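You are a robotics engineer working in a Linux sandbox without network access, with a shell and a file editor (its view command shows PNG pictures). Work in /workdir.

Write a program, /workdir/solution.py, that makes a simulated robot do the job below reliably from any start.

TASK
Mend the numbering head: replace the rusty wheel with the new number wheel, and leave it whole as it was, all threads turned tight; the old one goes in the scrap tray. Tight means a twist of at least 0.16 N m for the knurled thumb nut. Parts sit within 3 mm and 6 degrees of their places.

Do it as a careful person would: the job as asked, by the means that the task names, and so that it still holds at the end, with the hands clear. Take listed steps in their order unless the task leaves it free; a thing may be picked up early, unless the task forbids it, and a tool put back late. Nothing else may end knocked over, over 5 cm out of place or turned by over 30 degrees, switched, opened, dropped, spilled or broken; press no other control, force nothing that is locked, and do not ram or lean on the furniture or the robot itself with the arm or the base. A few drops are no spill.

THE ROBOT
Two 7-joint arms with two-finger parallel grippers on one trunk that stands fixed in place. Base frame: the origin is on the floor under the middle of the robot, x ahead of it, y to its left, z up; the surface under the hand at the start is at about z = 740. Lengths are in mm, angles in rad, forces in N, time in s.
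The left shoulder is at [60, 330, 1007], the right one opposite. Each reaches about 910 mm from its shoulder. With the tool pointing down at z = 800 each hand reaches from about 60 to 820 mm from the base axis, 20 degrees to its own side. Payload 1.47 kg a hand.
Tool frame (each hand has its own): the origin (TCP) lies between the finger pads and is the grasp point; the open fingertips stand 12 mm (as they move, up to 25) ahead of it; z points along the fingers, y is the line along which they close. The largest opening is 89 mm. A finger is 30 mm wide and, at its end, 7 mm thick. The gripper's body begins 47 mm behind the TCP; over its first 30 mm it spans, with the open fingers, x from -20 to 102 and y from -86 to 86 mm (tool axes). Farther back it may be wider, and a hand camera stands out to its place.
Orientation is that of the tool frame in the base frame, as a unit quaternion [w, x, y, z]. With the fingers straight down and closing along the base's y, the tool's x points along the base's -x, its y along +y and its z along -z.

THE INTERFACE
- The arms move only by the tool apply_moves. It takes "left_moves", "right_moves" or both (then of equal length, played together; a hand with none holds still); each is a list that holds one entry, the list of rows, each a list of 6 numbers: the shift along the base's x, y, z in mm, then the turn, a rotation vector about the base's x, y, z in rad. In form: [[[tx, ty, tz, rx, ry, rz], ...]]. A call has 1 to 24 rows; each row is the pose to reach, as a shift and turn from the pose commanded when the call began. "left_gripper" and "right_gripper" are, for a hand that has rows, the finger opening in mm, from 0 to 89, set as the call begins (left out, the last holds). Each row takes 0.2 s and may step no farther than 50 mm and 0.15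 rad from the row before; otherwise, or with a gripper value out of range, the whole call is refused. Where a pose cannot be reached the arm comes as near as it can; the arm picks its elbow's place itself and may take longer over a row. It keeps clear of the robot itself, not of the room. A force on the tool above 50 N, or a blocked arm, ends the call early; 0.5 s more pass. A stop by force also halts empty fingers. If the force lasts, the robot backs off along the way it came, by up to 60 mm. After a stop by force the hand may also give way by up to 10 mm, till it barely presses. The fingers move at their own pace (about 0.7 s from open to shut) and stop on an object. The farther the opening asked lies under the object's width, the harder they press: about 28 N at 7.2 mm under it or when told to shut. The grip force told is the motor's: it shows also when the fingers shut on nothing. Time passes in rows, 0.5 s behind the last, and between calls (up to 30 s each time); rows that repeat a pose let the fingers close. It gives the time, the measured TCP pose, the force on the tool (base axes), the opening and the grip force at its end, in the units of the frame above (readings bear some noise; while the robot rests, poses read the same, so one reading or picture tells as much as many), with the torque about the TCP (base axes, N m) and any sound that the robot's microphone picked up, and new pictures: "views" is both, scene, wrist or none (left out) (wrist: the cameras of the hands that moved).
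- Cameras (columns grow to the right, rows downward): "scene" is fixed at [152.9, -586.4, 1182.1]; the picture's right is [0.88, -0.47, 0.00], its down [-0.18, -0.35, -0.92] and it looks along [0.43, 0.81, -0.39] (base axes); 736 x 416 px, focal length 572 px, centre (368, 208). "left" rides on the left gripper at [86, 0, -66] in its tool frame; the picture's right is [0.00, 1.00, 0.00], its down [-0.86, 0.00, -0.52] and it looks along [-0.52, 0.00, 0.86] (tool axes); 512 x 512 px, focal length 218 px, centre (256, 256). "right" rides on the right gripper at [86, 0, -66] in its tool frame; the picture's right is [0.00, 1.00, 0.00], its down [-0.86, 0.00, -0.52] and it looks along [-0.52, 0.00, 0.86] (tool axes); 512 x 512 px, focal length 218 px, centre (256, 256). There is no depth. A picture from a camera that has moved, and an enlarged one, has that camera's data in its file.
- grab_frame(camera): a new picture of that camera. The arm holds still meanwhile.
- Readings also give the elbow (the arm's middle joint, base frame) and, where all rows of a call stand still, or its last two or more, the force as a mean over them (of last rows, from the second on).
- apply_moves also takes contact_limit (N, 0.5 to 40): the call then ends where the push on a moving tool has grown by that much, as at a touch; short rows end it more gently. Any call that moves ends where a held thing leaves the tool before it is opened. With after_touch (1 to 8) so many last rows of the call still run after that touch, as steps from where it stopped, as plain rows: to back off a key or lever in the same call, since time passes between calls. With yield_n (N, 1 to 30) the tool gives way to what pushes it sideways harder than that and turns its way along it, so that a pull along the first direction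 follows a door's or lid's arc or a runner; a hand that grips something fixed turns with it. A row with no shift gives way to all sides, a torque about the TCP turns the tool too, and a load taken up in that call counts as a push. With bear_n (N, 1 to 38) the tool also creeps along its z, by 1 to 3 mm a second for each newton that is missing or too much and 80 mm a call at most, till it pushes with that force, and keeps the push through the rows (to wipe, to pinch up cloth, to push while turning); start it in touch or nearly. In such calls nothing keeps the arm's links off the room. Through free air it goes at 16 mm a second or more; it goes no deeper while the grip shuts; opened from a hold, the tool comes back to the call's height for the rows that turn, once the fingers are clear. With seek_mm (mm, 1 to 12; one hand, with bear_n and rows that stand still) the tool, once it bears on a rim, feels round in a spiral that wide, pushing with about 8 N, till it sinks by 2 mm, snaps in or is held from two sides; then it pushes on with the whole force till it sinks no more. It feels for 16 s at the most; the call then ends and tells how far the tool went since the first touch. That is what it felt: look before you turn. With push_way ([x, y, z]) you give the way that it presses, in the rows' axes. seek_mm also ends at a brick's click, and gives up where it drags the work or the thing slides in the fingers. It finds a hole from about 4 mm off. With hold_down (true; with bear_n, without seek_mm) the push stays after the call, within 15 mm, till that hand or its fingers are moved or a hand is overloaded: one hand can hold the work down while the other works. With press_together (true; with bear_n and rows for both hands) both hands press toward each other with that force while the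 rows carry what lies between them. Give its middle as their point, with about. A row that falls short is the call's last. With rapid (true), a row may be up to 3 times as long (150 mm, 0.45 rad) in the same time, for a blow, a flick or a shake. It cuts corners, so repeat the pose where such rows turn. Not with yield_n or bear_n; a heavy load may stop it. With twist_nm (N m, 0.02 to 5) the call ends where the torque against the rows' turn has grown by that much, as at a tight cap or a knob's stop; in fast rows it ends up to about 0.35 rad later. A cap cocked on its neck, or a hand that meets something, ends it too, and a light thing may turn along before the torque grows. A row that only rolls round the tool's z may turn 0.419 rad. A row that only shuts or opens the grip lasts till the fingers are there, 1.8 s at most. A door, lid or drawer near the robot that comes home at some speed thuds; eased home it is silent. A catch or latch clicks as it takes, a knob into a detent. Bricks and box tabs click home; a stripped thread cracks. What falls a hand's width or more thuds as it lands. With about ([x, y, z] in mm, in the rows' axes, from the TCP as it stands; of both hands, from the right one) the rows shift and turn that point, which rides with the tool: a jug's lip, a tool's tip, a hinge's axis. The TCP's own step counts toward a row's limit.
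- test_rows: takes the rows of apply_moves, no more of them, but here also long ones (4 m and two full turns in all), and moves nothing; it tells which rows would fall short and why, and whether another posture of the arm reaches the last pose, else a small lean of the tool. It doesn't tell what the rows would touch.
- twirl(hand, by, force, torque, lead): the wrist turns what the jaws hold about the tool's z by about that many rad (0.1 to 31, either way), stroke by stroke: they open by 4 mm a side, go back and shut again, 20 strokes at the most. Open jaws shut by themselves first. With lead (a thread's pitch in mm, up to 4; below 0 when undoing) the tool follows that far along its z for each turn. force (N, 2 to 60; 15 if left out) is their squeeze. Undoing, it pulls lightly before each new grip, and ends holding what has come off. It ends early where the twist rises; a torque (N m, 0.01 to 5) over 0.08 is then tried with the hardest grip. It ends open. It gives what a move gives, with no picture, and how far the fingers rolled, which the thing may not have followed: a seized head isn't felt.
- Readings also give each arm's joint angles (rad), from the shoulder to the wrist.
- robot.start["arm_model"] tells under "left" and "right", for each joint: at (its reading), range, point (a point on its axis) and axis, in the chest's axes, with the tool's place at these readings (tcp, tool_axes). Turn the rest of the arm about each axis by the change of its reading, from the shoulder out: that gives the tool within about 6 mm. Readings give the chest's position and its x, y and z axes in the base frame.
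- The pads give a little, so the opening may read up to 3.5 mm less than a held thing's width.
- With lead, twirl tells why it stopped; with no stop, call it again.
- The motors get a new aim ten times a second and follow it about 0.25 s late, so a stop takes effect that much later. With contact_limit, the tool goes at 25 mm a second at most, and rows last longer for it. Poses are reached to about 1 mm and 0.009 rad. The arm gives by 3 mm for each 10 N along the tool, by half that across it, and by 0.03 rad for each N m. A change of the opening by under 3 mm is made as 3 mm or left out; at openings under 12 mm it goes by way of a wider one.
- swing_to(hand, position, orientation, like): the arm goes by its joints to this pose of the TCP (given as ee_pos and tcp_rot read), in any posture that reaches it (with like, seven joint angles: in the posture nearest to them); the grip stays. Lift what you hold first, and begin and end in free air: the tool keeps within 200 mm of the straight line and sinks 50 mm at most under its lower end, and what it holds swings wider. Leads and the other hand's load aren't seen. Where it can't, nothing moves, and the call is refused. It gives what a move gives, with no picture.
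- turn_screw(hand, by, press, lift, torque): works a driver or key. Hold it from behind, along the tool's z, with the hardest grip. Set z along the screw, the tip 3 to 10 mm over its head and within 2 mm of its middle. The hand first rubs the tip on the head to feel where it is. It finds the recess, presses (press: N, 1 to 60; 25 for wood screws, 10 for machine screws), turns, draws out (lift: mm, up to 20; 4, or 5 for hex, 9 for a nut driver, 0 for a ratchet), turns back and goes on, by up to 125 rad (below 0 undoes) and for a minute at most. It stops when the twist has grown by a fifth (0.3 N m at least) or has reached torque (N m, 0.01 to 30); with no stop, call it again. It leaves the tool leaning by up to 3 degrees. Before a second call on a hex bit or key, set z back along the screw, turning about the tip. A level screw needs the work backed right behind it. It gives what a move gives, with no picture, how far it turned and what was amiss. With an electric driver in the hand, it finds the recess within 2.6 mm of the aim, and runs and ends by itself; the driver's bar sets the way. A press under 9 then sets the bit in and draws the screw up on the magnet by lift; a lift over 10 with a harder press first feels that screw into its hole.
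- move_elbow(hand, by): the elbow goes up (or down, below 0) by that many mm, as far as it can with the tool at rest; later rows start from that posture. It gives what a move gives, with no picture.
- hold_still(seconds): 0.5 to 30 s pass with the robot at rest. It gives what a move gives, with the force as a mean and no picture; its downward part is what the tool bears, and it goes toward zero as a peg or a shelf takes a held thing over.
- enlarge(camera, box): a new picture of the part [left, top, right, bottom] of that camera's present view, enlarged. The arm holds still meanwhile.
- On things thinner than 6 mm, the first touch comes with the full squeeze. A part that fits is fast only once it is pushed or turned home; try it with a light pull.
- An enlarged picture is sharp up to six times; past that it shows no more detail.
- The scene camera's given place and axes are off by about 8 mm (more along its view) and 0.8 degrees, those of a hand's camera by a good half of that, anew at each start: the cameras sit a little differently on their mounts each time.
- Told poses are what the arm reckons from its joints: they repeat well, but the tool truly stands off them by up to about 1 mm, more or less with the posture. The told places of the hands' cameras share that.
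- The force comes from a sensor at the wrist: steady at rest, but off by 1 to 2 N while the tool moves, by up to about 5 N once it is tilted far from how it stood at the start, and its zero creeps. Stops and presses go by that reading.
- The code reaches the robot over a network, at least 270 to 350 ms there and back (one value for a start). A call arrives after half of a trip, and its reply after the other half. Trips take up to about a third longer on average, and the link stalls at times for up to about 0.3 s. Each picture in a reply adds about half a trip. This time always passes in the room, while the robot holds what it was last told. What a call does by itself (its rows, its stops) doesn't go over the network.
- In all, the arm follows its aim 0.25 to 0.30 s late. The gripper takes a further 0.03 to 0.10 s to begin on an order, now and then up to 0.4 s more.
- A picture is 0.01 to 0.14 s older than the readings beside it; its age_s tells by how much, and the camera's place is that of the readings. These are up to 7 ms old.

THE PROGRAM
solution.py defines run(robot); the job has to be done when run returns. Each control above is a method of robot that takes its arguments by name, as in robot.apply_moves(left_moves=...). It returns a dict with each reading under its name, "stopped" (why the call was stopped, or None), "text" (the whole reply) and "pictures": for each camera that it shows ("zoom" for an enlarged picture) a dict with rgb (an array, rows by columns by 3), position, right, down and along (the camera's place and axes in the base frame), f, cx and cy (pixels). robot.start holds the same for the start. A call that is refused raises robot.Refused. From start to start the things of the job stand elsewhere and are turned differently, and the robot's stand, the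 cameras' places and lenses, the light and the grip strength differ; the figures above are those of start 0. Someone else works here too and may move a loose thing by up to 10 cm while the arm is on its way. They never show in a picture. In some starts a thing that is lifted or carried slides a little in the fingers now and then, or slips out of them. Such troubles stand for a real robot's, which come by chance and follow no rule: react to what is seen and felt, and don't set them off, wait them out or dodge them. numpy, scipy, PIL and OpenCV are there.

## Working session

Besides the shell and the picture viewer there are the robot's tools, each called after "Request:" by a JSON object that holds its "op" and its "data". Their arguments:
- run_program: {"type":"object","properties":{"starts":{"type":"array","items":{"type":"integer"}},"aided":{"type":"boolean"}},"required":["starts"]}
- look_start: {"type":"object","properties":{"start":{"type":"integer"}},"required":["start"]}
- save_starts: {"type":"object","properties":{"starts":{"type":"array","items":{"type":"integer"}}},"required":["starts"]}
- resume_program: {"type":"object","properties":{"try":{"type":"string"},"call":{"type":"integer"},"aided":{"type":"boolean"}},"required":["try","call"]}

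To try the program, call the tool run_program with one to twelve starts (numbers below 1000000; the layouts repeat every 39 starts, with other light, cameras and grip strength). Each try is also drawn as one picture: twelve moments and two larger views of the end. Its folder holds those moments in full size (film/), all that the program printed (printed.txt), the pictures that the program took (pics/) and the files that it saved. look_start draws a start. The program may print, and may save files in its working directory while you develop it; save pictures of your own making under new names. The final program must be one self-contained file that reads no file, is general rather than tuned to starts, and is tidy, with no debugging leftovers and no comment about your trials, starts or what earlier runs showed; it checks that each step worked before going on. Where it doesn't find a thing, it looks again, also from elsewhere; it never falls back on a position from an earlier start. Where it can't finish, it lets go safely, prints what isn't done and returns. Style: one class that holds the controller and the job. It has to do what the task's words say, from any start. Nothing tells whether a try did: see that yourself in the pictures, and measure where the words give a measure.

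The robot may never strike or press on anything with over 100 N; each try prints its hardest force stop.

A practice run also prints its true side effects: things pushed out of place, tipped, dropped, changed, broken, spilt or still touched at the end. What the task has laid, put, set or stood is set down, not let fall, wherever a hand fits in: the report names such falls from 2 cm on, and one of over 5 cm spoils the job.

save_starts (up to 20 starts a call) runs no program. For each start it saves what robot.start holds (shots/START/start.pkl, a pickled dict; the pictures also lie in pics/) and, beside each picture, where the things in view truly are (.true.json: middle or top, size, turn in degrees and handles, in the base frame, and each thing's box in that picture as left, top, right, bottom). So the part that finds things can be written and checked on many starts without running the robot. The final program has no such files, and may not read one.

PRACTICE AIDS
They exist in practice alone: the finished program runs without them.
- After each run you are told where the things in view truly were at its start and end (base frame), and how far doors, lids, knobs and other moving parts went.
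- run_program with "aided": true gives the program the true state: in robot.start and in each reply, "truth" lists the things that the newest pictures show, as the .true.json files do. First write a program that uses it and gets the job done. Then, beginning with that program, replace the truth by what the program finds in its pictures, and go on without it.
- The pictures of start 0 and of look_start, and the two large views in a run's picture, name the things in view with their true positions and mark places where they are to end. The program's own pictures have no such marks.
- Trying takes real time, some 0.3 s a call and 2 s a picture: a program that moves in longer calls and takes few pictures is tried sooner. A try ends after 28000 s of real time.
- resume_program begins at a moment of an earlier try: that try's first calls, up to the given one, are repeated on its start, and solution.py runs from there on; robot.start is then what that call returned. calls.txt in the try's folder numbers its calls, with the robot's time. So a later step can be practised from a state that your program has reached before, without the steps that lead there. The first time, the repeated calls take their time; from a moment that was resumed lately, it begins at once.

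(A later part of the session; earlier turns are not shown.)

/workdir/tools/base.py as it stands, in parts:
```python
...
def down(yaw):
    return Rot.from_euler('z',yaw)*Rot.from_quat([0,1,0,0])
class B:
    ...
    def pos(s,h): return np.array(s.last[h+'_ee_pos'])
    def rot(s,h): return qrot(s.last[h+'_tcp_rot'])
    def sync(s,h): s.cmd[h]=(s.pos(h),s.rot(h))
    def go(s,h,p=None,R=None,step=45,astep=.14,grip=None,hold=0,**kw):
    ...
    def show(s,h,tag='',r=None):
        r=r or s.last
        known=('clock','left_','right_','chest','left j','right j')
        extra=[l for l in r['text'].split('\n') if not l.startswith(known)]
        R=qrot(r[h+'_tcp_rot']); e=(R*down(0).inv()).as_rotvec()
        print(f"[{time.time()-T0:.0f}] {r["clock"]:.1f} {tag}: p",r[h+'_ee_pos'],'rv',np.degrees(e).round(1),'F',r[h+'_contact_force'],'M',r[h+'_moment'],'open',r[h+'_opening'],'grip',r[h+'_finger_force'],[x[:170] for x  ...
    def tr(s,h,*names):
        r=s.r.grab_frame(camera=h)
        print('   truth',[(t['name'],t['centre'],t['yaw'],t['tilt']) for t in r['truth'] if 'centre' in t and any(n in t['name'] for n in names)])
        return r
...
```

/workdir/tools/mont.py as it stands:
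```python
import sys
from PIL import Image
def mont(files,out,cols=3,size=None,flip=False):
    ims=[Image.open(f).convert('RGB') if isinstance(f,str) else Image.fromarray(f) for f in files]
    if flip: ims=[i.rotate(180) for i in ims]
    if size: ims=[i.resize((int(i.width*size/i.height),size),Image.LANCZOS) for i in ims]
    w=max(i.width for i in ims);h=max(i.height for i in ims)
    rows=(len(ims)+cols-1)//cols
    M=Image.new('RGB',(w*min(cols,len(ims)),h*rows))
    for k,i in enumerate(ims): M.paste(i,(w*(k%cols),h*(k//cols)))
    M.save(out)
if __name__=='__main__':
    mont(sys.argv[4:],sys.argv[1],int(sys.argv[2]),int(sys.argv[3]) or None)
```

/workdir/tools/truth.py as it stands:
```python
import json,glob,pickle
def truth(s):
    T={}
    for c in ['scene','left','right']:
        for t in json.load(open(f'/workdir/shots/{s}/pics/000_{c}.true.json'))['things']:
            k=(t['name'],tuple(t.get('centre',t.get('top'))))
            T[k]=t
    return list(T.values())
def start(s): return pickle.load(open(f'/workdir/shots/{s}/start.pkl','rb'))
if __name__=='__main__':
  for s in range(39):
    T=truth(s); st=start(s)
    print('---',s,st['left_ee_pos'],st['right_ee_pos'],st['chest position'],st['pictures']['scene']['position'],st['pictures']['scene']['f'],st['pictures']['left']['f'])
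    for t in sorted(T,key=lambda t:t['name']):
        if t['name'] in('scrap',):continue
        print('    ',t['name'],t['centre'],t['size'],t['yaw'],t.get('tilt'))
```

Request:
{"op": "run_program", "data": {"starts": [0,39,78], "aided": true}}

```text
start 0: the program ran to its end; ended at 167 s after 105 calls; force stops 0; side effects: none; picture: runs/006_start0/film.png
truly, at the start (base frame, mm): numbering head stand middle [483.0, 87.0, 796.0], turned -43.0 degrees; number wheel middle [478.0, 81.0, 778.0], turned -43.0 degrees; number wheel middle [478.0, 81.0, 790.0], turned -43.0 degrees; number wheel middle [478.0, 81.0, 802.0], turned -43.0 degrees; new number wheel middle [629.0, -140.0, 746.0], turned 157.0 degrees; number wheel middle [478.0, 81.0, 826.0], turned -43.0 degrees; end plate middle [488.0, 92.0, 836.0], turned -43.0 degrees; knurled thumb nut middle [478.0, 81.0, 849.0], turned -43.0 degrees; rusty wheel middle [478.0, 81.0, 814.0], turned -43.0 degrees; scrap top [618.0, 239.0, 744.0], turned -81.0 degrees; scrap tray middle [618.0, 239.0, 751.0], turned -81.0 degrees
truly, at the end (base frame, mm): numbering head stand middle [483.0, 87.0, 796.0], turned -43.0 degrees; number wheel middle [478.0, 81.0, 778.0], turned -43.0 degrees; number wheel middle [478.0, 81.0, 790.0], turned -43.0 degrees; number wheel middle [478.0, 81.0, 802.0], turned -43.0 degrees; new number wheel middle [629.0, -140.0, 746.0], turned 157.0 degrees; number wheel middle [329.0, 330.0, 746.0], turned -61.0 degrees; end plate middle [359.0, 230.0, 744.0], turned -43.0 degrees; knurled thumb nut middle [439.0, 279.0, 748.0], turned -76.0 degrees; rusty wheel middle [440.0, 379.0, 746.0], turned -61.0 degrees; scrap top [618.0, 239.0, 744.0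], turned -81.0 degrees; scrap tray middle [618.0, 239.0, 751.0], turned -81.0 degrees; numbering head leaflet middle [883.0, 88.0, 873.0], turned -91.0 degrees
18] 95.1 plate up: p [489.0, 92.5, 882.6] rv [ 0.1  0.2 47.2] F [-0.3, -0.1, -1.8] M [0.01, -0.03, 0.0] open 36.0 grip 27.6 []
   truth [('numbering head stand', [483.0, 87.0, 796.0], -43.0, 0), ('end plate', [488.0, 92.0, 889.0], -43.0, 1)]
[329] 102.8 set: p [359.9, 230.1, 765.5] rv [-0.1 -0.2 47.3] F [-0.2, 0.2, -1.3] M [-0.03, -0.04, 0.0] open 36.0 grip 27.9 ["stopped in row 1 (left hand): the force on the tool changed by as much as was asked; the commanded pose now lies on the row's line, as far along as the tool got"]
[344] 114.3 wheel grip: p [478.4, 81.6, 845.4] rv [ 0.1  0.2 64.8] F [0.2, -0.1, -0.1] M [0.0, 0.02, 0.0] open 40.4 grip 28.0 []
[349] 116.7 wheel up: p [478.3, 81.9, 882.0] rv [ 0.1  0.2 64.8] F [-0.1, -0.1, -1.3] M [0.0, -0.01, -0.01] open 40.4 grip 28.0 []
   truth [('numbering head stand', [483.0, 87.0, 796.0], -43.0, 0), ('number wheel', [478.0, 81.0, 778.0], -43.0, 0), ('number wheel', [478.0, 81.0, 790.0], -43.0, 0), ('number wheel', [478.0, 81.0, 802.0], -43.0, 0), ('new number wheel', [629.0, -140.0, 746.0], 157.0, 0), ('number wheel', [478.0, 80.0, 891.0], -43.0, 0), ('rusty wheel', [478.0, 81.0, 814.0], -43.0, 0)]
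[362] 124.8 set: p [330.0, 330.1, 764.9] rv [ 0.1  0.1 46.9] F [-0.1, 0.7, 0.1] M [-0.03, -0.01, -0.01] open 40.4 grip 27.7 ["stopped in row 1 (left hand): the force on the tool changed by as much as was asked; the commanded pose now lies on the row's line, as far along as the tool got"]
[376] 136.1 wheel grip: p [478.5, 81.5, 833.3] rv [ 0.5 -0.1 65. ] F [-0.2, 0.1, -0.1] M [-0.01, -0.02, 0.0] open 40.4 grip 27.5 []
[385] 139.0 wheel up: p [478.4, 81.5, 882.0] rv [ 0.5 -0.1 64.9] F [-0.4, 0.1, -1.3] M [-0.01, -0.05, 0.0] open 40.4 grip 27.8 []
   truth [('numbering head stand', [483.0, 87.0, 796.0], -43.0, 0), ('number wheel', [478.0, 81.0, 778.0], -43.0, 0), ('number wheel', [478.0, 81.0, 790.0], -43.0, 0), ('number wheel', [478.0, 81.0, 802.0], -43.0, 0), ('new number wheel', [629.0, -140.0, 746.0], 157.0, 0), ('number wheel', [329.0, 330.0, 746.0], -61.0, 0), ('rusty wheel', [478.0, 81.0, 891.0], -43.0, 0)]
[402] 147.2 set: p [440.5, 379.7, 767.9] rv [ 0.1  0.  47.2] F [0.0, -0.2, 0.2] M [0.01, 0.01, 0.0] open 40.4 grip 27.7 ["stopped in row 1 (left hand): the force on the tool changed by as much as was asked; the commanded pose now lies on the row's line, as far along as the tool got"]
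[428] 163.9 end: p [478.2, 81.5, 890.9] rv [   0.5    0.  -173.1] F [0.3, 0.0, -0.1] M [0.01, 0.03, 0.0] open 56.0 grip 0.1 []

start 39: the program ran to its end; ended at 168 s after 105 calls; force stops 0; side effects: none; picture: runs/006_start39/film.png
truly, at the start (base frame, mm): numbering head stand middle [483.0, 87.0, 796.0], turned -43.0 degrees; number wheel middle [478.0, 81.0, 778.0], turned -43.0 degrees; number wheel middle [478.0, 81.0, 790.0], turned -43.0 degrees; number wheel middle [478.0, 81.0, 802.0], turned -43.0 degrees; new number wheel middle [629.0, -140.0, 746.0], turned 157.0 degrees; number wheel middle [478.0, 81.0, 826.0], turned -43.0 degrees; end plate middle [488.0, 92.0, 836.0], turned -43.0 degrees; knurled thumb nut middle [478.0, 81.0, 849.0], turned -43.0 degrees; rusty wheel middle [478.0, 81.0, 814.0], turned -43.0 degrees; scrap top [618.0, 239.0, 744.0], turned -81.0 degrees; scrap tray middle [618.0, 239.0, 751.0], turned -81.0 degrees
truly, at the end (base frame, mm): numbering head stand middle [483.0, 87.0, 796.0], turned -43.0 degrees; number wheel middle [478.0, 81.0, 778.0], turned -43.0 degrees; number wheel middle [478.0, 81.0, 790.0], turned -43.0 degrees; number wheel middle [478.0, 81.0, 802.0], turned -43.0 degrees; new number wheel middle [629.0, -140.0, 746.0], turned 157.0 degrees; number wheel middle [330.0, 330.0, 746.0], turned -61.0 degrees; end plate middle [360.0, 230.0, 744.0], turned -43.0 degrees; knurled thumb nut middle [439.0, 280.0, 748.0], turned -70.0 degrees; rusty wheel middle [439.0, 380.0, 746.0], turned -61.0 degrees; scrap top [618.0, 239.0, 744.0], turned -81.0 degrees; scrap tray middle [618.0, 239.0, 751.0], turned -81.0 degrees; numbering head leaflet middle [883.0,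 88.0, 873.0], turned -91.0 degrees
96.7 plate up: p [488.8, 92.0, 882.6] rv [-0.2 -0.4 47.2] F [-0.2, -0.2, -1.3] M [0.02, -0.03, -0.01] open 36.0 grip 28.5 []
   truth [('numbering head stand', [483.0, 87.0, 796.0], -43.0, 0), ('end plate', [489.0, 92.0, 889.0], -43.0, 1)]
[337] 104.4 set: p [360.0, 229.9, 765.6] rv [-0.1 -0.2 47.2] F [0.0, -0.1, 0.0] M [0.1, -0.02, -0.01] open 36.0 grip 27.6 ["stopped in row 1 (left hand): the force on the tool changed by as much as was asked; the commanded pose now lies on the row's line, as far along as the tool got"]
[352] 115.0 wheel grip: p [478.2, 80.8, 845.5] rv [ 0.2  0.1 64.9] F [0.1, -0.2, 0.0] M [0.0, 0.0, 0.0] open 40.4 grip 27.5 []
[357] 117.3 wheel up: p [478.2, 80.9, 882.0] rv [ 0.2  0.1 64.9] F [-0.5, 0.0, -0.9] M [0.0, -0.09, -0.01] open 40.4 grip 27.9 []
   truth [('numbering head stand', [483.0, 87.0, 796.0], -43.0, 0), ('number wheel', [478.0, 81.0, 778.0], -43.0, 0), ('number wheel', [478.0, 81.0, 790.0], -43.0, 0), ('number wheel', [478.0, 81.0, 802.0], -43.0, 0), ('new number wheel', [629.0, -140.0, 746.0], 157.0, 0), ('number wheel', [479.0, 81.0, 891.0], -43.0, 0), ('rusty wheel', [478.0, 81.0, 814.0], -43.0, 0)]
[369] 125.4 set: p [330.9, 329.7, 765.5] rv [ 0.  0. 47.] F [0.0, -0.1, 0.3] M [-0.01, -0.03, -0.01] open 40.4 grip 27.8 ["stopped in row 1 (left hand): the force on the tool changed by as much as was asked; the commanded pose now lies on the row's line, as far along as the tool got"]
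[383] 137.0 wheel grip: p [477.7, 81.5, 833.4] rv [-0.2  0.  64.6] F [-0.4, 0.1, 0.3] M [-0.01, -0.05, -0.01] open 40.4 grip 27.9 []
[393] 139.9 wheel up: p [477.7, 81.3, 882.1] rv [-0.2  0.  64.6] F [-0.2, 0.0, -1.1] M [0.0, -0.05, -0.01] open 40.4 grip 27.4 []
   truth [('numbering head stand', [483.0, 87.0, 796.0], -43.0, 0), ('number wheel', [478.0, 81.0, 778.0], -43.0, 0), ('number wheel', [478.0, 81.0, 790.0], -43.0, 0), ('number wheel', [478.0, 81.0, 802.0], -43.0, 0), ('new number wheel', [629.0, -140.0, 746.0], 157.0, 0), ('number wheel', [330.0, 330.0, 746.0], -61.0, 0), ('rusty wheel', [478.0, 81.0, 890.0], -43.0, 0)]
[410] 148.0 set: p [439.9, 380.2, 765.1] rv [-0.2  0.  47.1] F [0.1, -0.2, 0.5] M [0.03, -0.03, -0.01] open 40.4 grip 28.2 ["stopped in row 1 (left hand): the force on the tool changed by as much as was asked; the commanded pose now lies on the row's line, as far along as the tool got"]
[437] 164.6 end: p [478.3, 81.1, 890.1] rv [   0.     0.  -173.3] F [-0.3, -0.2, -0.1] M [0.03, -0.05, -0.01] open 56.0 grip 0.1 []

start 78: the program ran to its end; ended at 160 s after 105 calls; force stops 0; side effects: none; picture: runs/006_start78/film.png
truly, at the start (base frame, mm): numbering head stand middle [483.0, 87.0, 796.0], turned -43.0 degrees; number wheel middle [478.0, 81.0, 778.0], turned -43.0 degrees; number wheel middle [478.0, 81.0, 790.0], turned -43.0 degrees; number wheel middle [478.0, 81.0, 802.0], turned -43.0 degrees; new number wheel middle [629.0, -140.0, 746.0], turned 157.0 degrees; number wheel middle [478.0, 81.0, 826.0], turned -43.0 degrees; end plate middle [488.0, 92.0, 836.0], turned -43.0 degrees; knurled thumb nut middle [478.0, 81.0, 849.0], turned -43.0 degrees; rusty wheel middle [478.0, 81.0, 814.0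], turned -43.0 degrees; scrap top [618.0, 239.0, 744.0], turned -81.0 degrees; scrap tray middle [618.0, 239.0, 751.0], turned -81.0 degrees
truly, at the end (base frame, mm): numbering head stand middle [483.0, 87.0, 796.0], turned -43.0 degrees; number wheel middle [478.0, 81.0, 778.0], turned -43.0 degrees; number wheel middle [478.0, 81.0, 790.0], turned -43.0 degrees; number wheel middle [478.0, 81.0, 802.0], turned -43.0 degrees; new number wheel middle [629.0, -140.0, 746.0], turned 157.0 degrees; number wheel middle [331.0, 330.0, 746.0], turned -61.0 degrees; end plate middle [359.0, 230.0, 744.0], turned -43.0 degrees; knurled thumb nut middle [440.0, 278.0, 748.0], turned -77.0 degrees; rusty wheel middle [441.0, 380.0, 746.0], turned -61.0 degrees; scrap top [618.0, 239.0, 744.0], turned -81.0 degrees; scrap tray middle [618.0, 239.0, 751.0], turned -81.0 degrees; numbering head leaflet middle [883.0, 88.0, 873.0], turned -91.0 degrees
0 grip 28.0 []
[287] 92.5 plate up: p [487.7, 92.4, 881.9] rv [ 0.2 -0.4 47. ] F [0.2, 0.1, -1.3] M [-0.02, 0.01, 0.0] open 36.0 grip 27.4 []
   truth [('numbering head stand', [483.0, 87.0, 796.0], -43.0, 0), ('end plate', [488.0, 92.0, 889.0], -43.0, 1)]
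[296] 99.8 set: p [358.9, 230.2, 765.2] rv [ 0.1 -0.2 47.1] F [0.2, 0.0, -1.4] M [0.0, 0.02, 0.0] open 36.0 grip 27.6 ["stopped in row 1 (left hand): the force on the tool changed by as much as was asked; the commanded pose now lies on the row's line, as far along as the tool got"]
[313] 110.2 wheel grip: p [478.3, 82.0, 844.9] rv [ 0.   0.2 64.9] F [-1.8, 0.9, 0.2] M [0.02, 0.05, 0.0] open 40.4 grip 28.0 []
[320] 112.5 wheel up: p [478.6, 82.3, 881.6] rv [-0.1  0.2 64.9] F [0.1, 0.1, -1.0] M [-0.01, 0.02, 0.0] open 40.4 grip 27.9 []
   truth [('numbering head stand', [483.0, 87.0, 796.0], -43.0, 0), ('number wheel', [478.0, 81.0, 778.0], -43.0, 0), ('number wheel', [478.0, 81.0, 790.0], -43.0, 0), ('number wheel', [478.0, 81.0, 802.0], -43.0, 0), ('new number wheel', [629.0, -140.0, 746.0], 157.0, 0), ('number wheel', [478.0, 81.0, 891.0], -43.0, 0), ('rusty wheel', [478.0, 81.0, 814.0], -43.0, 0)]
[331] 120.3 set: p [330.6, 330.8, 764.5] rv [ 0.1  0.  46.8] F [0.4, 0.3, 0.2] M [-0.04, 0.09, 0.0] open 40.4 grip 27.4 ["stopped in row 1 (left hand): the force on the tool changed by as much as was asked; the commanded pose now lies on the row's line, as far along as the tool got"]
[344] 131.0 wheel grip: p [477.6, 81.1, 833.3] rv [-0.2 -0.2 65.2] F [0.3, -0.1, 0.2] M [-0.01, 0.02, 0.0] open 40.4 grip 27.9 []
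[350] 133.8 wheel up: p [478.0, 81.4, 882.2] rv [-0.1 -0.1 65.3] F [0.2, 0.1, -1.1] M [-0.02, 0.01, 0.0] open 40.4 grip 28.1 []
   truth [('numbering head stand', [483.0, 87.0, 796.0], -43.0, 0), ('number wheel', [478.0, 81.0, 778.0], -43.0, 0), ('number wheel', [478.0, 81.0, 790.0], -43.0, 0), ('number wheel', [478.0, 81.0, 802.0], -43.0, 0), ('new number wheel', [629.0, -140.0, 746.0], 157.0, 0), ('number wheel', [331.0, 330.0, 746.0], -61.0, 0), ('rusty wheel', [479.0, 81.0, 891.0], -43.0, 0)]
[363] 141.6 set: p [439.8, 380.3, 764.7] rv [-0.2  0.1 47. ] F [0.1, 0.0, 0.7] M [-0.01, 0.06, 0.01] open 40.4 grip 28.1 ["stopped in row 1 (left hand): the force on the tool changed by as much as was asked; the commanded pose now lies on the row's line, as far along as the tool got"]
[387] 157.4 end: p [478.0, 80.4, 889.7] rv [   0.     0.  -172.9] F [0.2, 0.0, 0.2] M [-0.01, 0.01, 0.0] open 56.0 grip 0.1 []
```

```bash
cd /workdir; ls runs
```

```text
003_start0
004_start0
005_start0
006_start0
006_start39
006_start78
```

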